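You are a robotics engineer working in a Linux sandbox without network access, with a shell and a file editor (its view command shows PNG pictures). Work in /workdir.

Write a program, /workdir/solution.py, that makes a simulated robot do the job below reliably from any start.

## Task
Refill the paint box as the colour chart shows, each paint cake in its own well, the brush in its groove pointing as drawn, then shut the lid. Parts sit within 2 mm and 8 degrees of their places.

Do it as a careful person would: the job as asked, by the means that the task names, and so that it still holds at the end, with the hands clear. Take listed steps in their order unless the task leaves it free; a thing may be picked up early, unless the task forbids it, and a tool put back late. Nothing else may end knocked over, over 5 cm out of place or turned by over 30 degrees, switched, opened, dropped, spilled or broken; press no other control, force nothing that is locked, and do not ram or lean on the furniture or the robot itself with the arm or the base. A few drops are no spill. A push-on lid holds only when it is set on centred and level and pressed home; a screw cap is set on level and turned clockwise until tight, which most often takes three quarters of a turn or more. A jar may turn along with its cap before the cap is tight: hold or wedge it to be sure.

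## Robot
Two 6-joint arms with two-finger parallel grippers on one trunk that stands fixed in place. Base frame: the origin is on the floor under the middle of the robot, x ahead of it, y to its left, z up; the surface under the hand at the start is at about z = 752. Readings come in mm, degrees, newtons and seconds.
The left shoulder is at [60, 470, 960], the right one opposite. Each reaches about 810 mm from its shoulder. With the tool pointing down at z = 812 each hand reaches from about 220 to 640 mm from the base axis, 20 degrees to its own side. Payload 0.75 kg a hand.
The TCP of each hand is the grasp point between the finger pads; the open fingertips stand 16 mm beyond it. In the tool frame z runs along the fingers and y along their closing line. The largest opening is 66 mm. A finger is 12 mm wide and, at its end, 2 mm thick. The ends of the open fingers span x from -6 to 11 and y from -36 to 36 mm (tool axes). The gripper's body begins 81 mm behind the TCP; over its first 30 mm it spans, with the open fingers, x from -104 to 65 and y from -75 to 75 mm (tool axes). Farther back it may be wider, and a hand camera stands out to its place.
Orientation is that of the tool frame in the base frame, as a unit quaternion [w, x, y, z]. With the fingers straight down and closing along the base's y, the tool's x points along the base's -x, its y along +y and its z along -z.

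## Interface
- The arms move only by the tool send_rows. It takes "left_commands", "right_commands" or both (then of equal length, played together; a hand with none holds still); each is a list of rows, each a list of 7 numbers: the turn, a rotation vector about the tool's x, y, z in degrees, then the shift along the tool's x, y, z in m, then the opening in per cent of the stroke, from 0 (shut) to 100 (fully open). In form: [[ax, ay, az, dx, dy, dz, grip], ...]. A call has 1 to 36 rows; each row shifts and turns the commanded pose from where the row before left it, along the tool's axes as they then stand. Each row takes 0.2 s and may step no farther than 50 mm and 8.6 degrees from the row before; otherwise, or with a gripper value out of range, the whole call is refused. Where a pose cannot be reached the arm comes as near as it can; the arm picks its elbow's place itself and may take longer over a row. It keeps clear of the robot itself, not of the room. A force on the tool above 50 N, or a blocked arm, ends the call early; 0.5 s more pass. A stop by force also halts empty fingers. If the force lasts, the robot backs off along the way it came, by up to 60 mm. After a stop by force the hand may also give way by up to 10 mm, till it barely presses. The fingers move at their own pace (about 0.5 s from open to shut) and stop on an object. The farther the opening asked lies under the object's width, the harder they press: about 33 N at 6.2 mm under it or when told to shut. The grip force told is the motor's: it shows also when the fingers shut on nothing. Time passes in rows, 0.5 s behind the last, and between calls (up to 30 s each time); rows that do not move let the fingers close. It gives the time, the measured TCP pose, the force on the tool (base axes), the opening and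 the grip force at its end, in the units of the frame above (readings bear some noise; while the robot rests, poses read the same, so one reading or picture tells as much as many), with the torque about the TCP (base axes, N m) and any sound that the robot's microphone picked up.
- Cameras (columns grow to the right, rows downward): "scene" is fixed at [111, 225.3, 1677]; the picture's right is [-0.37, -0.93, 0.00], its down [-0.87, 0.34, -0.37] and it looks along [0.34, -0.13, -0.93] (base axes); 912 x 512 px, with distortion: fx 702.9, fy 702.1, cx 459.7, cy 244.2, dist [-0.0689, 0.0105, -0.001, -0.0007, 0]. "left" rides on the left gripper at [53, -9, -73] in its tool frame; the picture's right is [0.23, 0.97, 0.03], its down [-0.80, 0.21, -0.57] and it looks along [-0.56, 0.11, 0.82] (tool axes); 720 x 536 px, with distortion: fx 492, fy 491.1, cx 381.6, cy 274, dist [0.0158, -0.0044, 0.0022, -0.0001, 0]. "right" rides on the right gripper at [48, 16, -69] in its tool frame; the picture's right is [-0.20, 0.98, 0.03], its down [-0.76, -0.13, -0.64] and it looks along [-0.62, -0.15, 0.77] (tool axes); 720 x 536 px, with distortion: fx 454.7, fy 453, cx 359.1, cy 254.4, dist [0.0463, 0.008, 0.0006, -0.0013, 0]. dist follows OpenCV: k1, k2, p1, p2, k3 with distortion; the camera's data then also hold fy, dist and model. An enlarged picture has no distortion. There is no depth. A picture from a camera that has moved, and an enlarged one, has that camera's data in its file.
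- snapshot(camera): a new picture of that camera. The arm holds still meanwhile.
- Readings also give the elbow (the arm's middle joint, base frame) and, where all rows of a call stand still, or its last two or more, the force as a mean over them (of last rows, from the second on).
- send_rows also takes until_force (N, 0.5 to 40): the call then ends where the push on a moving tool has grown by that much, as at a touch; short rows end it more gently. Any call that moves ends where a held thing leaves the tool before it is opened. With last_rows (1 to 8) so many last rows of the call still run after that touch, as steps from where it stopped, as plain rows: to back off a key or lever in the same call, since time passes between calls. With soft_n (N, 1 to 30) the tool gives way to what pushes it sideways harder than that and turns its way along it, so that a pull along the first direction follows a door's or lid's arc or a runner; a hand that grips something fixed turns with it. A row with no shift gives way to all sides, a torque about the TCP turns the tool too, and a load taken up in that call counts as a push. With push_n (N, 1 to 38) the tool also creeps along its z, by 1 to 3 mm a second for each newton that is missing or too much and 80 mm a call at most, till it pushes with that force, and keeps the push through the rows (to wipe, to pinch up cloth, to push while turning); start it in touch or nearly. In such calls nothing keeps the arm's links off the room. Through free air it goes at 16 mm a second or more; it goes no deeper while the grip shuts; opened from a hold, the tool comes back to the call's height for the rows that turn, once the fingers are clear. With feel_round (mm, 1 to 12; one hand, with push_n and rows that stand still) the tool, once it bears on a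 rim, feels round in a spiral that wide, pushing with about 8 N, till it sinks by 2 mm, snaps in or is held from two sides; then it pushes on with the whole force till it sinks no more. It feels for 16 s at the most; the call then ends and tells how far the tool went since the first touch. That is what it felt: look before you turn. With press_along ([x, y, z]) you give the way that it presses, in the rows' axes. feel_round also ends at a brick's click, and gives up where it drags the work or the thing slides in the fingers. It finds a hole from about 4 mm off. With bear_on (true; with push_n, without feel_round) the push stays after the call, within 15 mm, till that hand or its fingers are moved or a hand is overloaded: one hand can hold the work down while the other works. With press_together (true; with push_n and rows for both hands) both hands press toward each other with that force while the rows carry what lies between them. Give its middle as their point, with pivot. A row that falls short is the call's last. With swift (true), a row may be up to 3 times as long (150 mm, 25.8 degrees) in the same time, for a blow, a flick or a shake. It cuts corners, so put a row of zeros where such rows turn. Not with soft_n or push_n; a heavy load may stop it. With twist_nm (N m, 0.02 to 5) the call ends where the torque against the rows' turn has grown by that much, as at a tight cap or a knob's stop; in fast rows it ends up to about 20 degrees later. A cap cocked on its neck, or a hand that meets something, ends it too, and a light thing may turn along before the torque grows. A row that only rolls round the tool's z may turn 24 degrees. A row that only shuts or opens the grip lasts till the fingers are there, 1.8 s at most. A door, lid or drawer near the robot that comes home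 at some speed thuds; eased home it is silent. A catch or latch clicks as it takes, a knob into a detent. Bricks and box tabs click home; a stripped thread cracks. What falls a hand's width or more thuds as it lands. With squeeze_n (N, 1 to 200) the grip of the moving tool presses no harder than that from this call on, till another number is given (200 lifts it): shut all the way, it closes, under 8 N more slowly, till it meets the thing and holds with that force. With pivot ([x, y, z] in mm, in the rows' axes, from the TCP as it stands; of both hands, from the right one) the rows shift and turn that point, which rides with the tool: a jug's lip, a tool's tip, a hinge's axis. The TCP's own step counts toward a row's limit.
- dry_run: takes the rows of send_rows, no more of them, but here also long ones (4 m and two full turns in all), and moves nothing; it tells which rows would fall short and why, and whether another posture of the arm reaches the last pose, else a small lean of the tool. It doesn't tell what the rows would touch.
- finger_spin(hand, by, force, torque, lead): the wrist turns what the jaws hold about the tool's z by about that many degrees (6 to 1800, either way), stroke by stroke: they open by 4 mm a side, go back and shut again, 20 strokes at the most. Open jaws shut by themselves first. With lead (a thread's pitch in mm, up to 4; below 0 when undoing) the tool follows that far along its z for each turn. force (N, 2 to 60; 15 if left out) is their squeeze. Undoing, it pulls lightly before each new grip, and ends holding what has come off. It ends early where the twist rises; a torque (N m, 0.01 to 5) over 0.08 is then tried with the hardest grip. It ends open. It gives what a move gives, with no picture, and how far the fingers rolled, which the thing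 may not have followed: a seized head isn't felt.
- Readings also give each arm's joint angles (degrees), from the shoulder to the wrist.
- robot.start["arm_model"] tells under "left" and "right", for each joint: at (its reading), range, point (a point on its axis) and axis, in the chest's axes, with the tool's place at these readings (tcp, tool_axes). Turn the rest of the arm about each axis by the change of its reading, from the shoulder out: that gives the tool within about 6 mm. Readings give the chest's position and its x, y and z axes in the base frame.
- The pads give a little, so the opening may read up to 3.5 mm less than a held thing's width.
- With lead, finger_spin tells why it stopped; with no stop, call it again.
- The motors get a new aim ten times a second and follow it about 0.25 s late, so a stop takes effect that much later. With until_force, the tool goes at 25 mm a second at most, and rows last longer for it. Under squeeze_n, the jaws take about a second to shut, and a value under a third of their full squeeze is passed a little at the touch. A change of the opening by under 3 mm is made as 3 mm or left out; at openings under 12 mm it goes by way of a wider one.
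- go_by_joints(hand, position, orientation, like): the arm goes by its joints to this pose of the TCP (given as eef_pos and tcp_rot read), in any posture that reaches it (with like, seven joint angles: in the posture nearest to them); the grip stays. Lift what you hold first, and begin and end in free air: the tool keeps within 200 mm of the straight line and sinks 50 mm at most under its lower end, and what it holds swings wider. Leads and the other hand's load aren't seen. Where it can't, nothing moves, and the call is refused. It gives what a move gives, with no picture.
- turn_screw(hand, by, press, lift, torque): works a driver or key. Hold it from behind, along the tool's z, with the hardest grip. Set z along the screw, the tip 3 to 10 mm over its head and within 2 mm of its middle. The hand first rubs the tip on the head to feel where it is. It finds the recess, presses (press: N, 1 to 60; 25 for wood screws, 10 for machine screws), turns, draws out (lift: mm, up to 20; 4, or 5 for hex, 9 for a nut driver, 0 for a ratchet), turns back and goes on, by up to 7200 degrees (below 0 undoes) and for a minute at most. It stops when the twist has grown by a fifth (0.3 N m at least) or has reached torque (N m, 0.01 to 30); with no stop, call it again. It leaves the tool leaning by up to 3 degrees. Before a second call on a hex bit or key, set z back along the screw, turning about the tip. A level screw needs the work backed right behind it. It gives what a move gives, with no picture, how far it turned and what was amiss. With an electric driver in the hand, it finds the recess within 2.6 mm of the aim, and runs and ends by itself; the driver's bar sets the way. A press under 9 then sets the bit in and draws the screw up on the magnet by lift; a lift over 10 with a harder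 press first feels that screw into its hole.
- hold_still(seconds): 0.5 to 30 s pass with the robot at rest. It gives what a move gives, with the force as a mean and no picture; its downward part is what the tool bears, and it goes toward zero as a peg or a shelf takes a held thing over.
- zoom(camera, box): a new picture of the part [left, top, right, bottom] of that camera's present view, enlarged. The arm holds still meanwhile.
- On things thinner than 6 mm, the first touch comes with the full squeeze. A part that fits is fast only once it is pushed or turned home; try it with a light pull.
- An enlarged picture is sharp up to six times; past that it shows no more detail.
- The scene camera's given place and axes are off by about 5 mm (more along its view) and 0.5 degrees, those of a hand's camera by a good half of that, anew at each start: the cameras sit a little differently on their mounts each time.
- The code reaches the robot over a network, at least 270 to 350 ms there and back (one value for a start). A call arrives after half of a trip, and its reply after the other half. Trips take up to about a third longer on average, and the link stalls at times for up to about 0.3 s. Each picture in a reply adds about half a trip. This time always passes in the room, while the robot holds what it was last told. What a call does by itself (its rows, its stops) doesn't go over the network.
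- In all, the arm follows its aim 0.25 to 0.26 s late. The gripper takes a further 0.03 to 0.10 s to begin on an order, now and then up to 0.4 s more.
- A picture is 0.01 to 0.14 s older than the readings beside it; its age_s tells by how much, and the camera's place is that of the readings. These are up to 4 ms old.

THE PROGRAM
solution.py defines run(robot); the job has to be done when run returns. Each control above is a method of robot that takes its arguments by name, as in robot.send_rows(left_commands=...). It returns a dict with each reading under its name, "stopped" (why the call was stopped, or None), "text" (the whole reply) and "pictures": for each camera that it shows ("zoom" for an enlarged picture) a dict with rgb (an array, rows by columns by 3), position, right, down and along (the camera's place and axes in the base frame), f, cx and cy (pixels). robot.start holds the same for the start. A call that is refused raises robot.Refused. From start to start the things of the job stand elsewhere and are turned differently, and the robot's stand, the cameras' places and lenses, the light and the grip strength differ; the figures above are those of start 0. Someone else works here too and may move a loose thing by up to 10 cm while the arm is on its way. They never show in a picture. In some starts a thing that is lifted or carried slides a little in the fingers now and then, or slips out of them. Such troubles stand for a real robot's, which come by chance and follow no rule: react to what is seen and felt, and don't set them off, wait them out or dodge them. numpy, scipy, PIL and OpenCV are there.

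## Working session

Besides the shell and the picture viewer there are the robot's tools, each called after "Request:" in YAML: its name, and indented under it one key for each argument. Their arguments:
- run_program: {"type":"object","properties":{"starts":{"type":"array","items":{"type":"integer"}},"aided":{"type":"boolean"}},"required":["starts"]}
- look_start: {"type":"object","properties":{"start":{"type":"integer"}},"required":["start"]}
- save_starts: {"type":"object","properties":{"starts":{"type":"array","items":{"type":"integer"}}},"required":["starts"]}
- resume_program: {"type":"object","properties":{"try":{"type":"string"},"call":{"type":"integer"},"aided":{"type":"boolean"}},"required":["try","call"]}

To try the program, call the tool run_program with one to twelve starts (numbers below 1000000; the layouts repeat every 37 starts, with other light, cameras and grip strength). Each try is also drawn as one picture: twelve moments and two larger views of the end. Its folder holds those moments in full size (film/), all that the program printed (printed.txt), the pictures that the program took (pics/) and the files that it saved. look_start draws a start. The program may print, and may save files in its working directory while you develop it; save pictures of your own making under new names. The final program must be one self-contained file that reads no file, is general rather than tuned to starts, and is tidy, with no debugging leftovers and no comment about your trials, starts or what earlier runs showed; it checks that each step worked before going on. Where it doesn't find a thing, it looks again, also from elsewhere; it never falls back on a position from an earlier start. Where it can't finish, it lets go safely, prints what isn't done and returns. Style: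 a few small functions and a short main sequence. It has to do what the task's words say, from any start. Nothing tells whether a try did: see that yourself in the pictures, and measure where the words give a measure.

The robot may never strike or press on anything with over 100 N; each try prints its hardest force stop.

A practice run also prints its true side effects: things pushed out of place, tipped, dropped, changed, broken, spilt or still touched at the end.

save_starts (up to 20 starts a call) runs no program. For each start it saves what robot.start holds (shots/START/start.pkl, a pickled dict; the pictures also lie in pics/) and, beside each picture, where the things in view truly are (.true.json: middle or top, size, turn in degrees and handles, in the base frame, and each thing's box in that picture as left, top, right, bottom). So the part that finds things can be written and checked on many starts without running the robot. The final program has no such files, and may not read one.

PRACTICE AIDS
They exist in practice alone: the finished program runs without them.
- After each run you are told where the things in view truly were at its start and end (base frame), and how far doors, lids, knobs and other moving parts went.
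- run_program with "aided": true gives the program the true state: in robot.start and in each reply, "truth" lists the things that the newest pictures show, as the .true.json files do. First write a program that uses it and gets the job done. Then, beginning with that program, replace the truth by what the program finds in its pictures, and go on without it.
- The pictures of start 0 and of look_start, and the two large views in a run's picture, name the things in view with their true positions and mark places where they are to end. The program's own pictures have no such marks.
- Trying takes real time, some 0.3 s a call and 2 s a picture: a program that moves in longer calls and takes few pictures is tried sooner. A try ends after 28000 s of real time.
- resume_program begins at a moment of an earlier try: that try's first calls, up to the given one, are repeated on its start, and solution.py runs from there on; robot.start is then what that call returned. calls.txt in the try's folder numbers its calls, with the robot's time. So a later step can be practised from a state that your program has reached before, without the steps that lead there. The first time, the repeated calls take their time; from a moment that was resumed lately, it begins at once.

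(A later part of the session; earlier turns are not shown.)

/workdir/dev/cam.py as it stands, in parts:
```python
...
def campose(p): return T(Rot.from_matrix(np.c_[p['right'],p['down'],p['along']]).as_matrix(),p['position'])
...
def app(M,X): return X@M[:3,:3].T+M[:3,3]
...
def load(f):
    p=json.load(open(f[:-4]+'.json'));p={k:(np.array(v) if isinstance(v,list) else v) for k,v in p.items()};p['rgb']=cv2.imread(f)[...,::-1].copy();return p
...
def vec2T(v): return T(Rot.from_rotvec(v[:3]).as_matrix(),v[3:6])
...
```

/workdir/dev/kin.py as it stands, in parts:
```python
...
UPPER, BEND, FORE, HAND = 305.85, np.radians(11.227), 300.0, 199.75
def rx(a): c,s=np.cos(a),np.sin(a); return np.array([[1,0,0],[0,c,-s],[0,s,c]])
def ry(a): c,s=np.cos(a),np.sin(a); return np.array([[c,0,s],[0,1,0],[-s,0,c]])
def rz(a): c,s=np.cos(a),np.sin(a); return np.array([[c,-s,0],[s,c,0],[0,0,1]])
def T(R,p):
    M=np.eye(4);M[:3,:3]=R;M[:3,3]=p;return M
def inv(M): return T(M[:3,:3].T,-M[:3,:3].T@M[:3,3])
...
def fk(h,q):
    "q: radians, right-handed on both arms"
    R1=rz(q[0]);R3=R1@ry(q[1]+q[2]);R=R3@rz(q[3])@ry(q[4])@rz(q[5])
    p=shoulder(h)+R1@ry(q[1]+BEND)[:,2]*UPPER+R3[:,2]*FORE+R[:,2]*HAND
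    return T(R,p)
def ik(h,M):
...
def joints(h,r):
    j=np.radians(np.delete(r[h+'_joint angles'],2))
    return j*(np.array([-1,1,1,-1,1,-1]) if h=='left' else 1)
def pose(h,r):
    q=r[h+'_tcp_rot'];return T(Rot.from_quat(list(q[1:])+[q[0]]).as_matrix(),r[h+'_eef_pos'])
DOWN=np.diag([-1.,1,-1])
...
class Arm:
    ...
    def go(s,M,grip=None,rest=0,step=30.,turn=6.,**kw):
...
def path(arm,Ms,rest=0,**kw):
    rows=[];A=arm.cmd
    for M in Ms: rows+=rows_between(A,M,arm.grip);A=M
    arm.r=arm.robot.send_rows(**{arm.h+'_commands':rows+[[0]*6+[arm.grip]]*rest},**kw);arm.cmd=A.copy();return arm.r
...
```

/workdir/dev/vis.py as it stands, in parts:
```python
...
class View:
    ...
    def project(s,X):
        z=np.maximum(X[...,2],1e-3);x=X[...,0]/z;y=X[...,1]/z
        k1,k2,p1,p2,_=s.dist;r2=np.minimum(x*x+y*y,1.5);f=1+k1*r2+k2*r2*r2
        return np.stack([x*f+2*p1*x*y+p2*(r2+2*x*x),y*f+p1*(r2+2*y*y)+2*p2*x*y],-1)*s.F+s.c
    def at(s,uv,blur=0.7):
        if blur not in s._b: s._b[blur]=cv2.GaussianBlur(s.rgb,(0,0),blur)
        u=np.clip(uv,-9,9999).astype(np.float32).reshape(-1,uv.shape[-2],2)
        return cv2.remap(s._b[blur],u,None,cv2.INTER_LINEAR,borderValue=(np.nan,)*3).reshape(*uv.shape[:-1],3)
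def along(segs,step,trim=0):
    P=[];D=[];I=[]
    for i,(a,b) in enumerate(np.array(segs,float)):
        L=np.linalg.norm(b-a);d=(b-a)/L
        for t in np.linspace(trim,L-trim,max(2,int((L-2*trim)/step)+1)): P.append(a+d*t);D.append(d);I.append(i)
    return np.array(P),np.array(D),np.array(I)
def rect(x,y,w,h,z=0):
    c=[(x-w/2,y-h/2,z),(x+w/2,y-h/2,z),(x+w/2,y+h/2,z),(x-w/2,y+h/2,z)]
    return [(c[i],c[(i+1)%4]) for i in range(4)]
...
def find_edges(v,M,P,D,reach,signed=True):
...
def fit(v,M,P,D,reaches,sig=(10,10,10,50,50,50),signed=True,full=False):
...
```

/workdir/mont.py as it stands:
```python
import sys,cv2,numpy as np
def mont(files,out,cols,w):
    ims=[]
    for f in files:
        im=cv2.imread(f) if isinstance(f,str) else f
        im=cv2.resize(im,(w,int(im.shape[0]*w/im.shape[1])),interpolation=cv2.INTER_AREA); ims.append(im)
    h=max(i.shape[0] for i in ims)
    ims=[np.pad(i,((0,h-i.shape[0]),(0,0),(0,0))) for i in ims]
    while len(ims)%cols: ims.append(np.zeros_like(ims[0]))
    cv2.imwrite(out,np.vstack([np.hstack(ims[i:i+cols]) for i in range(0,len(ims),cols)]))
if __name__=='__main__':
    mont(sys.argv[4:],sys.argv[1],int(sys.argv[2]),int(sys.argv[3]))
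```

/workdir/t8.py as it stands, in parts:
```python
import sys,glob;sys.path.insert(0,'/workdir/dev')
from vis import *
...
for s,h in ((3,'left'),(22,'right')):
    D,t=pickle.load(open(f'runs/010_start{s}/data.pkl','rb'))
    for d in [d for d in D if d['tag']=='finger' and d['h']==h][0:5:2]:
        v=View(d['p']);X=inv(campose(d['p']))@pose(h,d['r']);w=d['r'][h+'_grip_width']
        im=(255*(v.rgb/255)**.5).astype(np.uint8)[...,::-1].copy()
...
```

View /workdir/v/a.jpg

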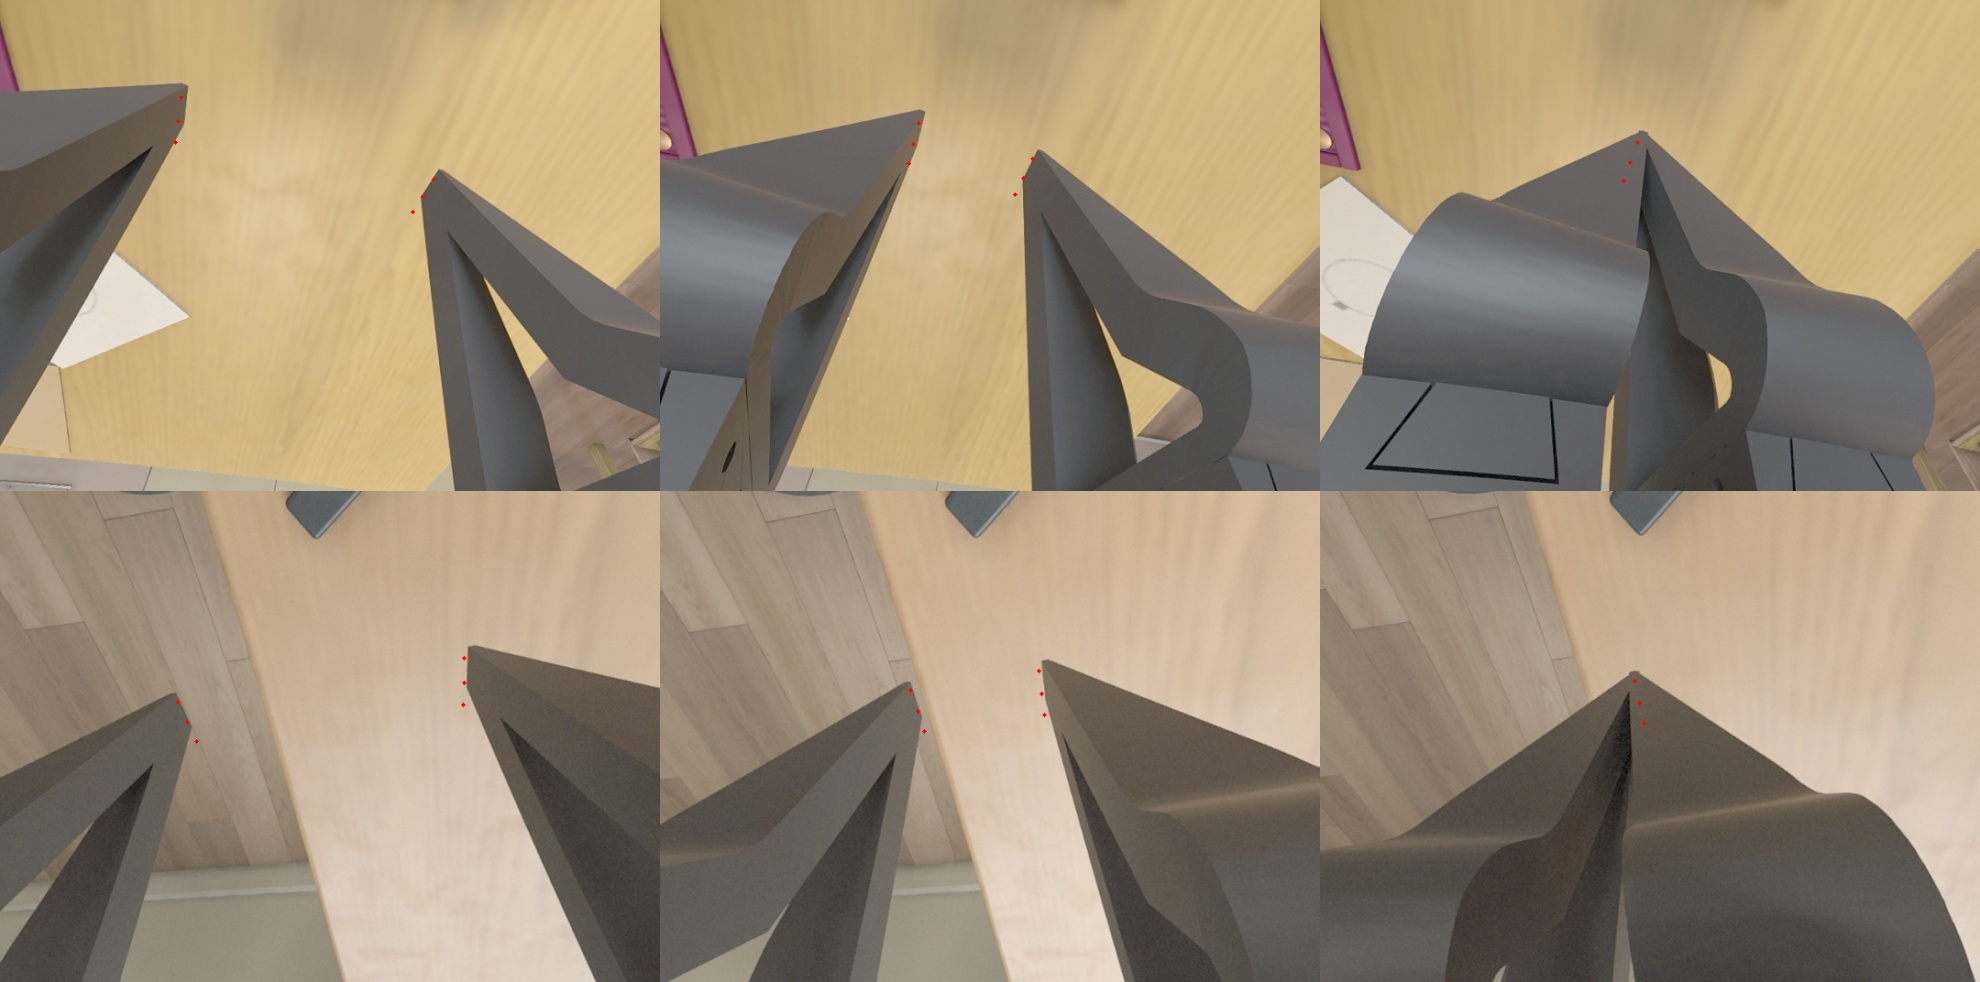

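```bash
cd /workdir; cat > t9.py <<'E'
import sys,glob;sys.path.insert(0,'/workdir/dev')
from vis import *
from mont import mont
from scipy.optimize import least_squares
import pickle
np.set_printoptions(precision=2,suppress=True,linewidth=200,floatmode='fixed')
C=[]
for s in (0,3,7,10,16,19,22,28):
    D,t=pickle.load(open(f'runs/010_start{s}/data.pkl','rb'))
    for h in('left','right'):
        F=[d for d in D if d['tag']=='finger' and d['h']==h][:3]
        Xs=[inv(campose(d['p']))@pose(h,d['r']) for d in D if d['h']==h]
        X=T(Rot.from_matrix([x[:3,:3] for x in Xs]).mean().as_matrix(),np.mean([x[:3,3] for x in Xs],0))
        C.append((X,[(View(d['p']),d['r'][h+'_grip_width']) for d in F]))
    del D
def model(m,w):
    x1,x0,t,xa,ya,xc,yc,y0=m;P=[];Dn=[]
    for sg in(1,-1):
        S=np.array([[(xa,ya,-20),(x1,t,16)],[(x1,y0,16),(x0,y0,16)],[(x0,y0,16),(xc,yc,-25)]],float);S[...,1]=sg*(S[...,1]+w/2)
        for (a,b),n in zip(S,(20,8,20)):
            if sg<0: a,b=b,a
            for u in np.linspace(.12 if n==8 else .03,.88 if n==8 else .97,n): P.append(a+(b-a)*u);Dn.append((b-a)/np.linalg.norm(b-a))
    return np.array(P),np.array(Dn)
m=np.array([8,-1.5,1,16,14,-20,3.5,0.]);xs=np.zeros((16,6))
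for reach in (4,3,2,1,.6,.6):
    obs=[[ (v,w,*find_edges(v,X@vec2T(x),*model(m,w),reach)[:3]) for v,w in F] for (X,F),x in zip(C,xs)]
    def res(z):
        r=[]
        for k,(X,F) in enumerate(C):
            x=z[8+6*k:14+6*k];M=X@vec2T(x)
            for v,w,uv,n,ok in obs[k]:
                P=mod(z[:8],w);r.append(((v.project(app(M,P))-uv)*n).sum(1)[ok])
            r.append(x/[.004,.004,.004,2,2,2]*.5)
        return np.concatenate(r)
    cache={}
    def mod(m,w):
        k=m.tobytes()
        if k not in cache: cache[k]=model(m,0)[0]
        return cache[k]+np.repeat([[0,w/2,0],[0,-w/2,0]],48,0)
    s=least_squares(res,np.r_[m,xs.ravel()],loss='soft_l1',f_scale=.5,x_scale='jac',max_nfev=12);m=s.x[:8];xs=s.x[8:].reshape(16,6)
    print(m,np.median(abs(s.fun)),len(s.fun))
print(np.c_[np.degrees(xs[:,:3]),xs[:,3:]])
E
time python3 t9.py
```

```text
[  8.03  -1.77   1.32  16.04  14.47 -18.13   4.17  -0.10] 0.9370151782040868 4472
[  7.75  -2.13   1.77  15.09  17.31 -16.72   3.97  -0.09] 0.14731536190919192 4541
[  7.75  -2.10   1.93  14.97  17.67 -16.77   3.99  -0.08] 0.13203438340724788 4550
[  7.74  -2.11   1.95  14.96  17.68 -16.74   3.97  -0.08] 0.1355121292317669 4494
[  7.75  -2.10   1.96  14.97  17.66 -16.72   3.96  -0.08] 0.13202649646781317 4441
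[  7.74  -2.10   1.96  14.97  17.66 -16.73   3.96  -0.08] 0.13233261168166277 4443
[[ 0.27  0.17  0.30 -1.10 -1.56  5.64]
 [ 0.09 -0.02  0.10  0.68  1.40  0.70]
 [ 0.03  0.07  0.12  0.06  0.96  2.22]
 [-0.07 -0.25 -0.31 -1.37  0.16 -5.12]
 [ 0.28  0.20 -0.04  1.51  1.02  2.46]
 [ 1.21  6.41 -1.19  4.65 -0.62 -0.96]
 [ 0.17  0.03  0.25 -0.39 -1.74  5.52]
 [ 0.09  0.10 -0.31 -0.98 -0.81 -1.17]
 [ 0.28 -0.16 -0.05 -2.33  2.16  3.06]
 [ 0.15  0.15 -0.02 -0.11 -0.63  1.01]
 [ 0.19  0.01  0.17 -1.55 -0.67 -0.18]
 [ 0.07 -0.12 -0.18  0.14  0.23  2.46]
 [-0.27 -0.31  0.38  3.93 -0.68 -4.66]
 [-0.08  0.09 -0.05  0.51  0.56 -0.57]
 [ 0.27 -0.12  0.28  1.27 -1.28  0.19]
 [ 0.28 -0.20  0.13 -1.29  0.34 -1.42]]
real	0m13.461s
user	0m20.519s
sys	0m0.702s
```

```bash
cd /workdir; cat > dev/vis2.py <<'E'
from vis import *
import vis
class View(vis.View):
    def __init__(s,p):
        s.K=np.array([[p['f'],0,p['cx']],[0,p.get('fy',p['f']),p['cy']],[0,0,1.]]);s.f=p['f']
        s.rgb=p['rgb'].astype(np.float32);s._b={};s.pose=campose(p)
        if 'dist' in p:
            mx,my=cv2.initUndistortRectifyMap(s.K,np.array(p['dist'],float),None,s.K,s.rgb.shape[1::-1],cv2.CV_32FC1)
            s.rgb=cv2.remap(s.rgb,mx,my,cv2.INTER_CUBIC,borderValue=(np.nan,)*3)
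    def project(s,X): return (X/np.maximum(X[...,2:],1e-3))@s.K[:2].T
    def flat(s,M,size,step):
        w,h=int(size[0]/step),int(size[1]/step)
        G=np.array([[step,0,-step*(w-1)/2],[0,step,-step*(h-1)/2],[0,0,1]])
        s.at(np.zeros((1,2)),1.5)
        return cv2.warpPerspective(s._b[1.5],s.K@M[:3,[0,1,3]]@G,(w,h),flags=cv2.INTER_LINEAR|cv2.WARP_INVERSE_MAP,borderValue=(np.nan,)*3)
WELLS=np.array([(20.*(c-2.5),y) for y in(15.9,-15.9) for c in range(6)]);WELL=(13.38,29.8)
SW=np.array([(62.2*(c-2.5),y) for y in(44.9,-48.0) for c in range(6)]);SWS=(37.55,66.4)
STAINS=np.array([(140,145,175),(130,118,5),(118,85,105),(95,42,78),(52,60,105),(15,65,115),(35,85,22),(15,42,42),(100,98,98),(98,80,95),(78,85,95),(55,58,70)])/[225,240,270.]
BOXE=along(sum([rect(*w,*WELL) for w in WELLS],[]),2.5,2.5)[:2]
CHE=along(sum([rect(*w,*SWS) for w in SW],[]),6,5)[:2]
def pattern(size,step,cs,wh,cols):
    w,h=int(size[0]/step),int(size[1]/step)
    x,y=np.meshgrid((np.arange(w)-(w-1)/2)*step,(np.arange(h)-(h-1)/2)*step);im=np.ones((h,w,3),np.float32)
    for c,col in zip(cs,cols):
        a=np.clip((wh[0]/2-abs(x-c[0]))/step+.5,0,1)*np.clip((wh[1]/2-abs(y-c[1]))/step+.5,0,1);im+=a[...,None]*(np.array(col)-1)
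    return cv2.GaussianBlur(im,(0,0),.7)
def search(v,planes,size,step,tpl,keep=3):
    out=[]
    for M in planes:
        im=v.flat(M,size,step);im=np.where(np.isnan(im),np.float32(60),im)
        sc=cv2.matchTemplate(im+np.random.default_rng(0).normal(0,3,im.shape[:2]+(1,)).astype(np.float32),tpl,cv2.TM_CCOEFF_NORMED)
        _,b,_,(x,y)=cv2.minMaxLoc(sc)
        out.append((b,M@T(np.eye(3),[(x-(sc.shape[1]-1)/2)*step,(y-(sc.shape[0]-1)/2)*step,0])))
    return sorted(out,key=lambda o:-o[0])[:keep]
E
cat > t10.py <<'E'
import sys,glob,time;sys.path.insert(0,'/workdir/dev')
from vis2 import *
import pickle
np.set_printoptions(precision=2,suppress=True,linewidth=200,floatmode='fixed')
BT=pattern((135,75),2,WELLS,WELL,STAINS)
PAL=np.array([(.97,.9,.85),(.95,.85,.05),(.85,.17,.1),(.55,.14,.17),(.15,.13,.32),(.14,.14,.2),(.25,.55,.22),(.12,.22,.18),(.66,.45,.15),(.46,.25,.17),(.34,.23,.17),(.16,.16,.16)])
CT=pattern((380,170),5,SW,SWS,PAL)
OBS={}
for s in (0,3,7,10,16,19,22,28):
    D,t=pickle.load(open(f'runs/010_start{s}/data.pkl','rb'));O=[];t0=time.time()
    b=t['watercolour paint box'];sc=b['size'][0]/145.5;B=T(rz(np.radians(b['yaw']-180)),np.array(b['centre'])+[0,0,5])@T(np.eye(3),[0,6,0])
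    c=t.get('colour chart',dict(centre=np.array(b['centre'])+[180,-50,127],yaw=-100))
    F=T(rz(np.radians(c['yaw']))@rx(np.radians(62)),c['centre']);F[:3,3]+=rz(np.radians(c['yaw']))@[0,-17,0]
    for k,d in enumerate(D):
        if d['tag'] in('finger','scene'): continue
        v=View(d['p']);W=inv(v.pose)
        for kind,M0,size,step,tpl,(P,Dn),re in (('box',W@B,(240,180),2,BT,(BOXE[0],BOXE[1]),(3,2,1)),('chart',W@F,(580,330),5,CT,CHE,(8,4,2))):
            if M0[2,3]<50: continue
            if kind=='box': M0=M0.copy();M0[:3,3]/=sc
            best=(0,)
            for q,M in search(v,[M0@T(rz(np.radians(a)),[0,0,z]) for a in(-6,0,6) for z in ((0,) if kind=='box' else (-20,0,20))],size,step,tpl,2):
                if q<.3: continue
                M,E,H=fit(v,M,P,Dn,re);n=(abs(E)<.6).mean()
                if n>best[0]: best=(n,q,M,H)
            if best[0]>.45: O.append(dict(kind=kind,h=d['h'],tag=d['tag'],k=k,n=best[0],q=best[1],M=best[2],H=best[3],r=d['r'],cam=v.pose))
    OBS[s]=(O,t);print(s,'%.0f'%(time.time()-t0),[(h,kd,sum(o['h']==h and o['kind']==kd for o in O)) for h in('left','right') for kd in('box','chart')],np.median([o['q'] for o in O]))
pickle.dump(OBS,open('obs.pkl','wb'))
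E
python3 t10.py
cat > t11.py <<'E'
import sys,glob,time;sys.path.insert(0,'/workdir/dev')
from vis2 import *
from scipy.optimize import least_squares
import pickle
np.set_printoptions(precision=2,suppress=True,linewidth=220,floatmode='fixed')
OBS=pickle.load(open('obs.pkl','rb'))
def levers(h,q):
    R1=rz(q[0]);R3=R1@ry(q[1]+q[2]);R4=R3@rz(q[3]);R=R4@ry(q[4]);g=np.array([0,0,-1.])
    u=R1@ry(q[1]+BEND)[:,2];f=R3[:,2];t=R[:,2]
    return np.array([0,np.cross(u*1+f*.6+t*.15,g)@R1[:,1],np.cross(f+t*.25,g)@R1[:,1],np.cross(t,g)@f,np.cross(t,g)@R4[:,1],0])
for s,(O,t) in OBS.items():
    if s==22: O=[o for o in O if o['kind']=='chart' or o['k']<22]
    b=t['watercolour paint box'];c=t.get('colour chart',dict(centre=np.array(b['centre'])+[180,-50,127],yaw=-100))
    X={h:(lambda Xs:T(Rot.from_matrix([x[:3,:3] for x in Xs]).mean().as_matrix(),np.mean([x[:3,3] for x in Xs],0)))([inv(o['cam'])@pose(h,o['r']) for o in O if o['h']==h]) for h in('left','right')}
    for o in O:
        o['q']=ik(o['h'],o['cam']@X[o['h']]);o['lev']=levers(o['h'],o['q'])
    def res(z,raw=False):
        B=T(rz(np.radians(b['yaw']-180+z[0])),np.array(b['centre'])+[0,0,5]+z[1:4])@T(np.eye(3),[0,6,0]);F=T(rz(np.radians(c['yaw']+z[5]))@rx(np.radians(62+z[9])),c['centre']+rz(np.radians(c['yaw']))@z[6:9]);sc=b['size'][0]/145.5*(1+z[4]/100)
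        r=[]
        for o in O:
            a=z[10:28] if o['h']=='left' else z[28:46]
            tool=fk(o['h'],o['q']+np.radians(a[:6]+a[12:18]*o['lev']))
            M=o['M'].copy()
            if o['kind']=='box': M[:3,3]*=sc
            seen=(B if o['kind']=='box' else F)@inv(M)@X[o['h']]@vec2T(np.r_[np.radians(a[6:9]),a[9:12]])
            r.append(np.r_[np.degrees(Rot.from_matrix(seen[:3,:3]@tool[:3,:3].T).as_rotvec()),seen[:3,3]-tool[:3,3]])
        r=np.array(r)
        if raw: return r
        return np.r_[(r/[.2,.2,.2,1,1,1]).ravel(),z/np.r_[3,10,10,10,10,10,50,50,50,5,([2]*6+[.2]*3+[3]*3+[1]*6)*2]]
    z=least_squares(res,np.zeros(46),loss='soft_l1',max_nfev=15).x;r=res(z,True)
    print(s,'world',z[:10],'rms',1.48*np.median(abs(r),0))
    for a in(z[10:28],z[28:46]): print('    off',a[:6],'cam',a[6:12],'flex',a[13:17])
E
time python3 t11.py
```

```text
0 2 [('left', 'box', 13), ('left', 'chart', 9), ('right', 'box', 1), ('right', 'chart', 8)] 0.6260520219802856
3 2 [('left', 'box', 11), ('left', 'chart', 10), ('right', 'box', 6), ('right', 'chart', 8)] 0.5964305400848389
7 2 [('left', 'box', 8), ('left', 'chart', 9), ('right', 'box', 2), ('right', 'chart', 9)] 0.578021913766861
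10 2 [('left', 'box', 16), ('left', 'chart', 9), ('right', 'box', 5), ('right', 'chart', 9)] 0.6306544542312622
16 2 [('left', 'box', 13), ('left', 'chart', 9), ('right', 'box', 8), ('right', 'chart', 6)] 0.6280843615531921
19 2 [('left', 'box', 13), ('left', 'chart', 10), ('right', 'box', 3), ('right', 'chart', 8)] 0.6184052228927612
22 2 [('left', 'box', 13), ('left', 'chart', 9), ('right', 'box', 1), ('right', 'chart', 7)] 0.6075340509414673
28 2 [('left', 'box', 19), ('left', 'chart', 9), ('right', 'box', 7), ('right', 'chart', 8)] 0.6483618021011353
0 world [ -0.34  -3.35  -2.06  -0.41   1.94  -0.02   3.20 -12.82  -1.26  -1.87] rms [0.07 0.10 0.07 0.27 0.58 0.38]
    off [-0.53 -0.36  0.59 -0.08 -1.35 -3.21] cam [ 0.20  0.22  0.02 -1.33 -1.44  4.80] flex [ 0.21 -0.01  0.17  0.04]
    off [ 0.68  1.26 -0.54 -3.05  1.95 -0.30] cam [0.07 0.02 0.19 0.77 0.47 0.45] flex [-0.11 -0.40  0.13  0.45]
3 world [-0.89  1.70 -1.70  1.86  1.85 -0.37  2.08 -6.83  0.81 -1.63] rms [0.21 0.20 0.12 0.61 0.83 0.92]
    off [ 0.07 -0.95  0.34 -2.75 -3.07 -0.75] cam [-0.09  0.08  0.01  0.23  0.94  1.81] flex [0.38 0.05 0.21 0.06]
    off [-1.51 -1.69  1.31  4.11 -1.19  0.79] cam [ 0.13 -0.15 -0.01 -1.03 -0.13 -7.68] flex [ 0.42 -0.35 -0.35  0.44]
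7 world [ -1.00  -6.61  -3.27   8.96  -1.17  -1.10   8.45 -11.55   1.08  -1.62] rms [0.12 0.22 0.07 0.78 1.06 0.77]
    off [-1.36 -0.35  0.49 -0.15 -1.38  0.14] cam [ 0.16  0.22 -0.00  2.47  0.68 -0.13] flex [ 0.12 -0.52  0.16  0.13]
    off [-1.36 -1.37  1.63 -0.37  2.73 -1.23] cam [ 0.38 -0.19  0.46  5.64 -4.67 -2.27] flex [ 0.42 -0.82  0.32  0.67]
10 world [  0.51   1.52  -1.49   4.20   2.04   0.25  -1.60 -12.54   3.00  -1.52] rms [0.11 0.06 0.07 0.42 0.34 0.49]
    off [ 0.86 -0.43  0.55 -2.39  0.20  1.43] cam [ 0.23  0.12 -0.01 -0.92 -1.28  5.72] flex [-0.00 -0.26 -0.03 -0.25]
    off [ 0.02 -0.55  0.39  0.50 -0.73  0.37] cam [ 0.15  0.24 -0.00 -1.35 -0.20 -1.13] flex [ 0.13  0.02 -0.04  0.09]
16 world [-0.06  3.24 -5.11  0.27  3.23  0.16  3.85 -8.83  3.37 -1.58] rms [0.14 0.14 0.09 0.64 0.57 0.79]
    off [ 0.33  0.23 -0.19 -1.48 -1.19  1.34] cam [ 0.29 -0.11 -0.01 -3.27  2.21  4.12] flex [-0.07  0.14 -0.14  0.06]
    off [-1.29 -0.42  0.02  2.09  0.14 -0.84] cam [ 0.28  0.17  1.49 -1.99 -0.77  3.02] flex [0.25 0.26 0.13 0.02]
19 world [ 0.06  2.62  1.62  0.47  1.80 -0.04 -1.77 -6.52  1.57 -1.58] rms [0.15 0.11 0.12 4.04 1.27 0.68]
    off [-2.11  0.65 -0.73  6.52  0.07 -1.19] cam [ 0.22  0.20 -0.08 -1.45 -1.13 -3.46] flex [-0.09  0.30 -0.07 -0.77]
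    off [ 0.20  0.53 -0.10  1.21 -0.51 -2.80] cam [ 0.06 -0.14  0.33  0.94 -0.39 -0.02] flex [-0.45 -0.29 -0.37 -0.25]
22 world [ 5.29  0.55 -2.95  0.45  2.99  0.36 -2.47 -3.57  2.29 -1.49] rms [0.22 0.15 0.09 2.95 1.82 0.46]
    off [ 1.09  0.63 -0.17  0.10  0.01 -2.45] cam [-0.46 -0.17  0.21  3.00 -0.59 -5.29] flex [-0.36 -0.11 -0.39 -0.81]
    off [-1.66  0.75 -0.38  2.69  1.06  0.05] cam [ 0.09  0.05  0.10  0.06 -0.13 -0.40] flex [ 0.00 -0.31  0.47  0.12]
28 world [-0.61  0.46  1.19 -0.48  2.90  0.41  1.28 -9.89  0.27 -1.72] rms [0.24 0.16 0.07 0.51 0.73 0.58]
    off [-0.11  0.28 -0.15  0.00 -1.31  0.46] cam [ 0.22  0.07 -0.00  0.29 -1.28  1.73] flex [ 0.01  0.26  0.13 -0.12]
    off [ 0.24  0.99 -0.23 -1.98  0.44 -1.36] cam [ 0.24 -0.04  0.06 -0.09  0.65 -1.31] flex [-0.23  0.07  0.28 -0.10]
real	0m15.184s
user	0m25.590s
sys	0m0.062s
```

```bash
cd /workdir; sed -e 's/^for s,(O,t) in OBS.items():/for s,(O,t) in [(19,OBS[19])]:/' t11.py > t11b.py; echo "    for o,e in zip(O,r): print(o['h'][0],o['kind'],o['tag'],'%.2f'%o['n'],e)" >> t11b.py; python3 t11b.py | awk 'NR>3 && NR%2==0'
cat > t12.py <<'E'
import sys,glob,json;sys.path.insert(0,'/workdir/dev')
from vis2 import *
from mont import mont
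import pickle
S=set()
for f in glob.glob('shots/*/pics/000_*.true.json'):
    t={x['name']:x for x in json.load(open(f))['things']}
    try: S.add((t['watercolour paint box']['size'][0],*t['watercolour paint box']['size'][1:],*t['black paint cake']['size'],t['pocket paintbrush']['size'][0]))
    except KeyError: pass
S=np.array(sorted(S))
print([(round(((S[:,i]-.5)/(S[:,0]+.5)).max()*142,2),round(((S[:,i]+.5)/(S[:,0]-.5)).min()*142,2)) for i in range(1,7)])
ims=[]
for s in (0,3,7,10,16,19,22,28):
    D,t=pickle.load(open(f'runs/010_start{s}/data.pkl','rb'))
    ims.append([d for d in D if d['tag']=='round' and d['h']=='right'][1][ 'p']['rgb'][:400,:,::-1])
    if s==3: ims.append([d for d in D if d['tag']=='round' and d['h']=='right'][5][ 'p']['rgb'][:400,:,::-1])
mont(ims,'v/a.jpg',3,620)
E
python3 t12.py
```

```text
l chart survey 0.46 [-0.10  0.00 -0.17  3.16 -0.84  1.65]
l chart survey 0.75 [ 0.16 -0.06  0.12  3.05 -0.83  1.05]
l chart chart 0.88 [ 0.48 -0.09  0.20  4.08 -1.40 -0.75]
l chart chart 0.78 [-0.09 -0.10 -0.33  2.99 -0.41 -0.96]
l chart chart 0.83 [-0.00 -0.02 -0.02  2.95  1.07 -2.00]
l chart chart 0.79 [ 0.13 -0.07 -0.03  2.90 -0.34 -0.76]
l box chart 0.57 [ 0.13  0.15  0.02 -0.28 -0.18 -1.79]
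l box round 0.92 [ 0.46  0.01  0.09 -0.23 -1.81  0.30]
l box round 0.96 [-0.14 -0.34  0.07 -0.08  0.35  0.29]
l box round 0.95 [ 0.56  0.20  0.09  0.17 -0.92  0.57]
l box round 0.92 [ 0.59  0.08  0.06  0.99 -0.67  0.77]
l box round 0.88 [ 0.45 -0.03  0.11 -0.38 -1.80  0.40]
r chart chart 0.73 [ -0.02   0.03  -0.01 -10.93  60.26   0.46]
r chart chart 0.56 [-0.15  0.00 -0.00  2.55 -0.28 -0.68]
r box chart 0.79 [-0.01 -0.07 -0.05 -1.27  0.62 -2.76]
r chart chart 0.78 [-0.06  0.13  0.07  3.96 -0.87  0.37]
r box round 0.90 [-0.08  0.05 -0.22  0.03  0.46  1.11]
[(np.float64(90.27), np.float64(90.54)), (np.float64(17.46), np.float64(17.56)), (np.float64(12.05), np.float64(12.14)), (np.float64(27.85), np.float64(28.19)), (np.float64(7.47), np.float64(7.53)), (np.float64(81.61), np.float64(81.76))]
```

View /workdir/v/a.jpg

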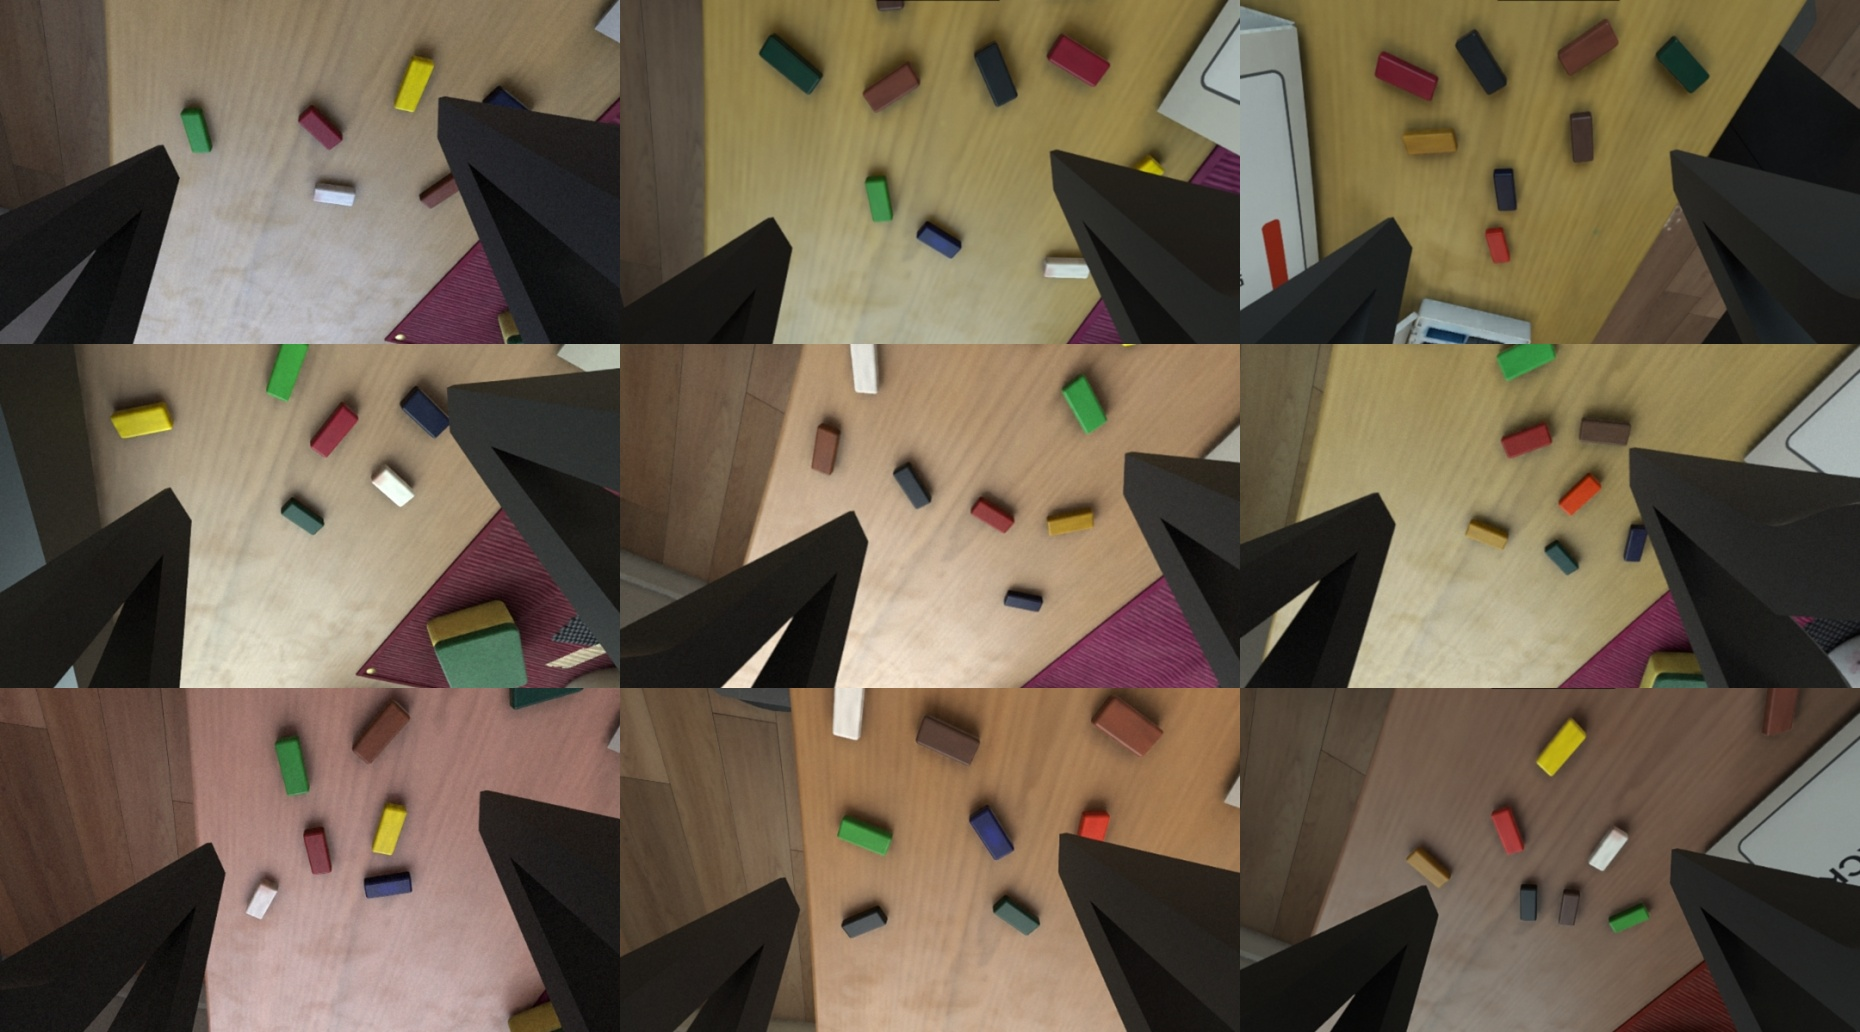

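```bash
cd /workdir; cat > solution.py <<'E'
import sys;sys.path.insert(0,'/workdir/dev')
from kin import *
import pickle,time
def run(robot):
    L=Arm(robot,'left');R=Arm(robot,'right')
    R.go(T(DOWN,[300,-520,1030]))
    rng=np.random.default_rng(0);D=[]
    for k,p in enumerate(([300,300,900],[330,-45,900])):
        L.go(T(DOWN,p),rest=2);q0=ik('left',L.cmd)
        for i in range(170):
            q=ik('left',L.at())
            u=np.radians([.6,1.4,1.1,.8,.9,1.1])*rng.uniform(-1,1,6)*(rng.random(6)<.75)+np.radians([0,-.4,.2,0,0,0])+.1*(q0-q)
            L.go(fk('left',q+u));D.append((k,q+u,L.log[-1][1]))
    pickle.dump(D,open('data.pkl','wb'))
E
```

```text
(no output)
```

Request:
run_program:
  starts: [5,10,14]
  aided: true

```text
start 5: the program ran to its end; ended at 360 s after 343 calls; force stops 0; side effects: none; picture: runs/011_start5/film.png
truly, at the start (base frame, mm): watercolour paint box middle [533.0, 167.0, 760.0], turned 91.0 degrees; light green paint cake middle [518.0, -117.0, 755.0], turned 135.0 degrees; white paint cake middle [398.0, -106.0, 755.0], turned -171.0 degrees; dark green paint cake middle [483.0, -51.0, 755.0], turned 26.0 degrees; yellow paint cake middle [389.0, -185.0, 755.0], turned -41.0 degrees; ochre paint cake middle [509.0, -239.0, 755.0], turned -18.0 degrees; scarlet paint cake middle [432.0, -94.0, 755.0], turned 156.0 degrees; light brown paint cake middle [551.0, -55.0, 755.0], turned -153.0 degrees; crimson paint cake middle [541.0, -163.0, 755.0], turned 126.0 degrees; dark brown paint cake middle [470.0, -202.0, 755.0], turned 12.0 degrees; bright blue paint cake middle [420.0, -26.0, 755.0], turned -56.0 degrees; black paint cake middle [428.0, 39.0, 755.0], turned 64.0 degrees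; dark blue paint cake middle [461.0, -156.0, 755.0], turned -19.0 degrees; pocket paintbrush middle [527.0, 341.0, 754.0], turned 24.0 degrees; paint box lid middle [610.0, 169.0, 808.0], turned to 122.0 degrees (shut 0.0, open 122.0); colour chart middle [715.0, 71.0, 886.0], turned -105.0 degrees
truly, at the end (base frame, mm): watercolour paint box middle [533.0, 167.0, 760.0], turned 91.0 degrees; light green paint cake middle [518.0, -117.0, 755.0], turned 135.0 degrees; white paint cake middle [398.0, -106.0, 755.0], turned -171.0 degrees; dark green paint cake middle [483.0, -51.0, 755.0], turned 26.0 degrees; yellow paint cake middle [389.0, -185.0, 755.0], turned -41.0 degrees; ochre paint cake middle [509.0, -239.0, 755.0], turned -18.0 degrees; scarlet paint cake middle [432.0, -94.0, 755.0], turned 156.0 degrees; light brown paint cake middle [551.0, -55.0, 755.0], turned -153.0 degrees; crimson paint cake middle [541.0, -163.0, 755.0], turned 126.0 degrees; dark brown paint cake middle [470.0, -202.0, 755.0], turned 12.0 degrees; bright blue paint cake middle [420.0, -26.0, 755.0], turned -56.0 degrees; black paint cake middle [428.0, 39.0, 755.0], turned 64.0 degrees; dark blue paint cake middle [461.0, -156.0, 755.0], turned -19.0 degrees; pocket paintbrush middle [527.0, 341.0, 754.0], turned 24.0 degrees; rinsing bowl middle [558.0, -553.0, 782.0], turned -152.0 degrees; paint box lid middle [610.0, 169.0, 808.0], turned to 122.0 degrees (shut 0.0, open 122.0)
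truly, parts that move: paint box lid turns from 0 (shut) to 122 (open) degrees: 122 at the start, 122 to 122 on the way, 122 at the end

start 10: the program ran to its end; ended at 388 s after 343 calls; force stops 0; side effects: none; picture: runs/011_start10/film.png
truly, at the start (base frame, mm): watercolour paint box middle [539.0, 110.0, 757.0], turned -114.0 degrees; light green paint cake middle [492.0, -142.0, 752.0], turned 54.0 degrees; white paint cake middle [377.0, -154.0, 752.0], turned 12.0 degrees; dark green paint cake middle [431.0, -56.0, 752.0], turned 174.0 degrees; yellow paint cake middle [495.0, -99.0, 752.0], turned 24.0 degrees; ochre paint cake middle [517.0, -207.0, 752.0], turned -59.0 degrees; scarlet paint cake middle [471.0, -41.0, 752.0], turned 152.0 degrees; light brown paint cake middle [360.0, -207.0, 752.0], turned 174.0 degrees; crimson paint cake middle [469.0, -218.0, 752.0], turned -107.0 degrees; dark brown paint cake middle [447.0, -114.0, 752.0], turned 88.0 degrees; bright blue paint cake middle [518.0, -44.0, 752.0], turned 104.0 degrees; black paint cake middle [415.0, -213.0, 752.0], turned 45.0 degrees; dark blue paint cake middle [516.0, -281.0, 752.0], turned -86.0 degrees; pocket paintbrush middle [537.0, 235.0, 751.0], turned 147.0 degrees; paint box lid middle [472.0, 139.0, 803.0], turned to 122.0 degrees (shut 0.0, open 122.0); sponge middle [593.0, -447.0, 767.0]
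truly, at the end (base frame, mm): watercolour paint box middle [539.0, 110.0, 757.0], turned -114.0 degrees; light green paint cake middle [492.0, -142.0, 752.0], turned 54.0 degrees; white paint cake middle [377.0, -154.0, 752.0], turned 12.0 degrees; dark green paint cake middle [431.0, -56.0, 752.0], turned 174.0 degrees; yellow paint cake middle [495.0, -99.0, 752.0], turned 24.0 degrees; ochre paint cake middle [517.0, -207.0, 752.0], turned -59.0 degrees; scarlet paint cake middle [471.0, -41.0, 752.0], turned 152.0 degrees; light brown paint cake middle [360.0, -207.0, 752.0], turned 174.0 degrees; crimson paint cake middle [469.0, -218.0, 752.0], turned -107.0 degrees; dark brown paint cake middle [447.0, -114.0, 752.0], turned 88.0 degrees; bright blue paint cake middle [518.0, -44.0, 752.0], turned 104.0 degrees; black paint cake middle [415.0, -213.0, 752.0], turned 45.0 degrees; dark blue paint cake middle [516.0, -281.0, 752.0], turned -86.0 degrees; pocket paintbrush middle [537.0, 235.0, 751.0], turned 147.0 degrees; paint box lid middle [472.0, 139.0, 803.0], turned to 122.0 degrees (shut 0.0, open 122.0); colour chart middle [694.0, 30.0, 884.0], turned -103.0 degrees
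truly, parts that move: paint box lid turns from 0 (shut) to 122 (open) degrees: 122 at the start, 122 to 122 on the way, 122 at the end

start 14: the program ran to its end; ended at 363 s after 343 calls; force stops 0; side effects: none; picture: runs/011_start14/film.png
truly, at the start (base frame, mm): watercolour paint box middle [516.0, 85.0, 766.0], turned 78.0 degrees; light green paint cake middle [377.0, -222.0, 761.0], turned -42.0 degrees; white paint cake middle [530.0, -113.0, 761.0], turned 124.0 degrees; dark green paint cake middle [431.0, -65.0, 761.0], turned 32.0 degrees; yellow paint cake middle [410.0, -132.0, 761.0], turned 39.0 degrees; ochre paint cake middle [464.0, -133.0, 761.0], turned -167.0 degrees; scarlet paint cake middle [482.0, -93.0, 761.0], turned 61.0 degrees; light brown paint cake middle [485.0, -175.0, 761.0], turned 162.0 degrees; crimson paint cake middle [534.0, -262.0, 761.0], turned -99.0 degrees; dark brown paint cake middle [442.0, -226.0, 761.0], turned 90.0 degrees; bright blue paint cake middle [559.0, -55.0, 761.0], turned -151.0 degrees; black paint cake middle [472.0, -40.0, 761.0], turned 90.0 degrees; dark blue paint cake middle [422.0, -185.0, 761.0], turned 3.0 degrees; pocket paintbrush middle [627.0, 265.0, 760.0], turned -165.0 degrees; paint box lid middle [589.0, 70.0, 812.0], turned to 122.0 degrees (shut 0.0, open 122.0); sponge middle [582.0, -403.0, 775.0]
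truly, at the end (base frame, mm): watercolour paint box middle [516.0, 85.0, 766.0], turned 78.0 degrees; light green paint cake middle [377.0, -222.0, 761.0], turned -42.0 degrees; white paint cake middle [530.0, -113.0, 761.0], turned 124.0 degrees; dark green paint cake middle [431.0, -65.0, 761.0], turned 32.0 degrees; yellow paint cake middle [410.0, -132.0, 761.0], turned 39.0 degrees; ochre paint cake middle [464.0, -133.0, 761.0], turned -167.0 degrees; scarlet paint cake middle [482.0, -93.0, 761.0], turned 61.0 degrees; light brown paint cake middle [485.0, -175.0, 761.0], turned 162.0 degrees; crimson paint cake middle [534.0, -262.0, 761.0], turned -99.0 degrees; dark brown paint cake middle [442.0, -226.0, 761.0], turned 90.0 degrees; bright blue paint cake middle [559.0, -55.0, 761.0], turned -151.0 degrees; black paint cake middle [472.0, -40.0, 761.0], turned 90.0 degrees; dark blue paint cake middle [422.0, -185.0, 761.0], turned 3.0 degrees; pocket paintbrush middle [627.0, 265.0, 760.0], turned -165.0 degrees; paint box lid middle [589.0, 70.0, 812.0], turned to 122.0 degrees (shut 0.0, open 122.0); colour chart middle [710.0, 28.0, 892.0], turned -103.0 degrees
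truly, parts that move: paint box lid turns from 0 (shut) to 122 (open) degrees: 122 at the start, 122 to 122 on the way, 122 at the end
```

```bash
cd /workdir; python3 -c "import matplotlib" ; cat > dev/plot.py <<'E'
import cv2,numpy as np
def scatter(sets,xr,yr,title='',w=320,h=240,grid=.5):
    im=np.full((h,w,3),255,np.uint8);X=lambda x:int((x-xr[0])/(xr[1]-xr[0])*w);Y=lambda y:int(h-(y-yr[0])/(yr[1]-yr[0])*h)
    for g in np.arange(-40,40)*grid:
        c=(150,)*3 if abs(g)<1e-9 else (225,)*3
        cv2.line(im,(X(g),0),(X(g),h),c);cv2.line(im,(0,Y(g)),(w,Y(g)),c)
    for (x,y),c in zip(sets,[(200,0,0),(0,0,220),(0,150,0),(0,150,200)]):
        for a,b in zip(x,y): cv2.circle(im,(X(a),Y(b)),2,c,-1)
    cv2.putText(im,title,(4,14),0,.45,(0,0,0));cv2.rectangle(im,(0,0),(w-1,h-1),(0,0,0));return im
E
cat > t13.py <<'E'
import sys,glob;sys.path.insert(0,'/workdir/dev')
from kin import *
from plot import *
from mont import mont
import pickle
np.set_printoptions(precision=2,suppress=True,linewidth=220,floatmode='fixed')
ims=[]
for f in sorted(glob.glob('runs/011_*/data.pkl')):
    D=pickle.load(open(f,'rb'))
    K=np.array([d[0] for d in D]);C=np.degrees([d[1] for d in D]);Q1=np.degrees([joints('left',d[2]) for d in D]);Q2=np.degrees([ik('left',pose('left',d[2])) for d in D])
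    print(f,(Q1-Q2)[K==0].std(0),(Q1-Q2)[K==1].std(0),np.std([fk('left',joints('left',d[2]))[:3,3]-d[2]['left_eef_pos'] for d in D],0))
    Q=Q1
    for j in range(6):
        ims.append(scatter([((C[1:,j]-Q[:-1,j])[m],(Q[1:,j]-Q[:-1,j])[m]+np.random.uniform(-.03,.03,m.sum())) for m in [(K[1:]==k)&(K[:-1]==k) for k in(0,1)]],(-2,2),(-1.5,1.5),f[5:18]+' j%d'%j))
mont(ims,'v/a.png',6,320)
E
python3 t13.py
```

```text
runs/011_start10/data.pkl [0.05 0.05 0.05 0.06 0.06 0.10] [0.03 0.15 0.30 0.06 0.18 0.06] [0.24 0.21 0.30]
runs/011_start14/data.pkl [0.05 0.04 0.05 0.07 0.06 0.09] [0.03 0.17 0.35 0.05 0.20 0.05] [0.24 0.21 0.29]
runs/011_start5/data.pkl [0.05 0.05 0.05 0.06 0.06 0.09] [0.03 0.20 0.40 0.05 0.24 0.06] [0.26 0.19 0.28]Traceback (most recent call last):
  File "<string>", line 1, in <module>
    import matplotlib
ModuleNotFoundError: No module named 'matplotlib'
```

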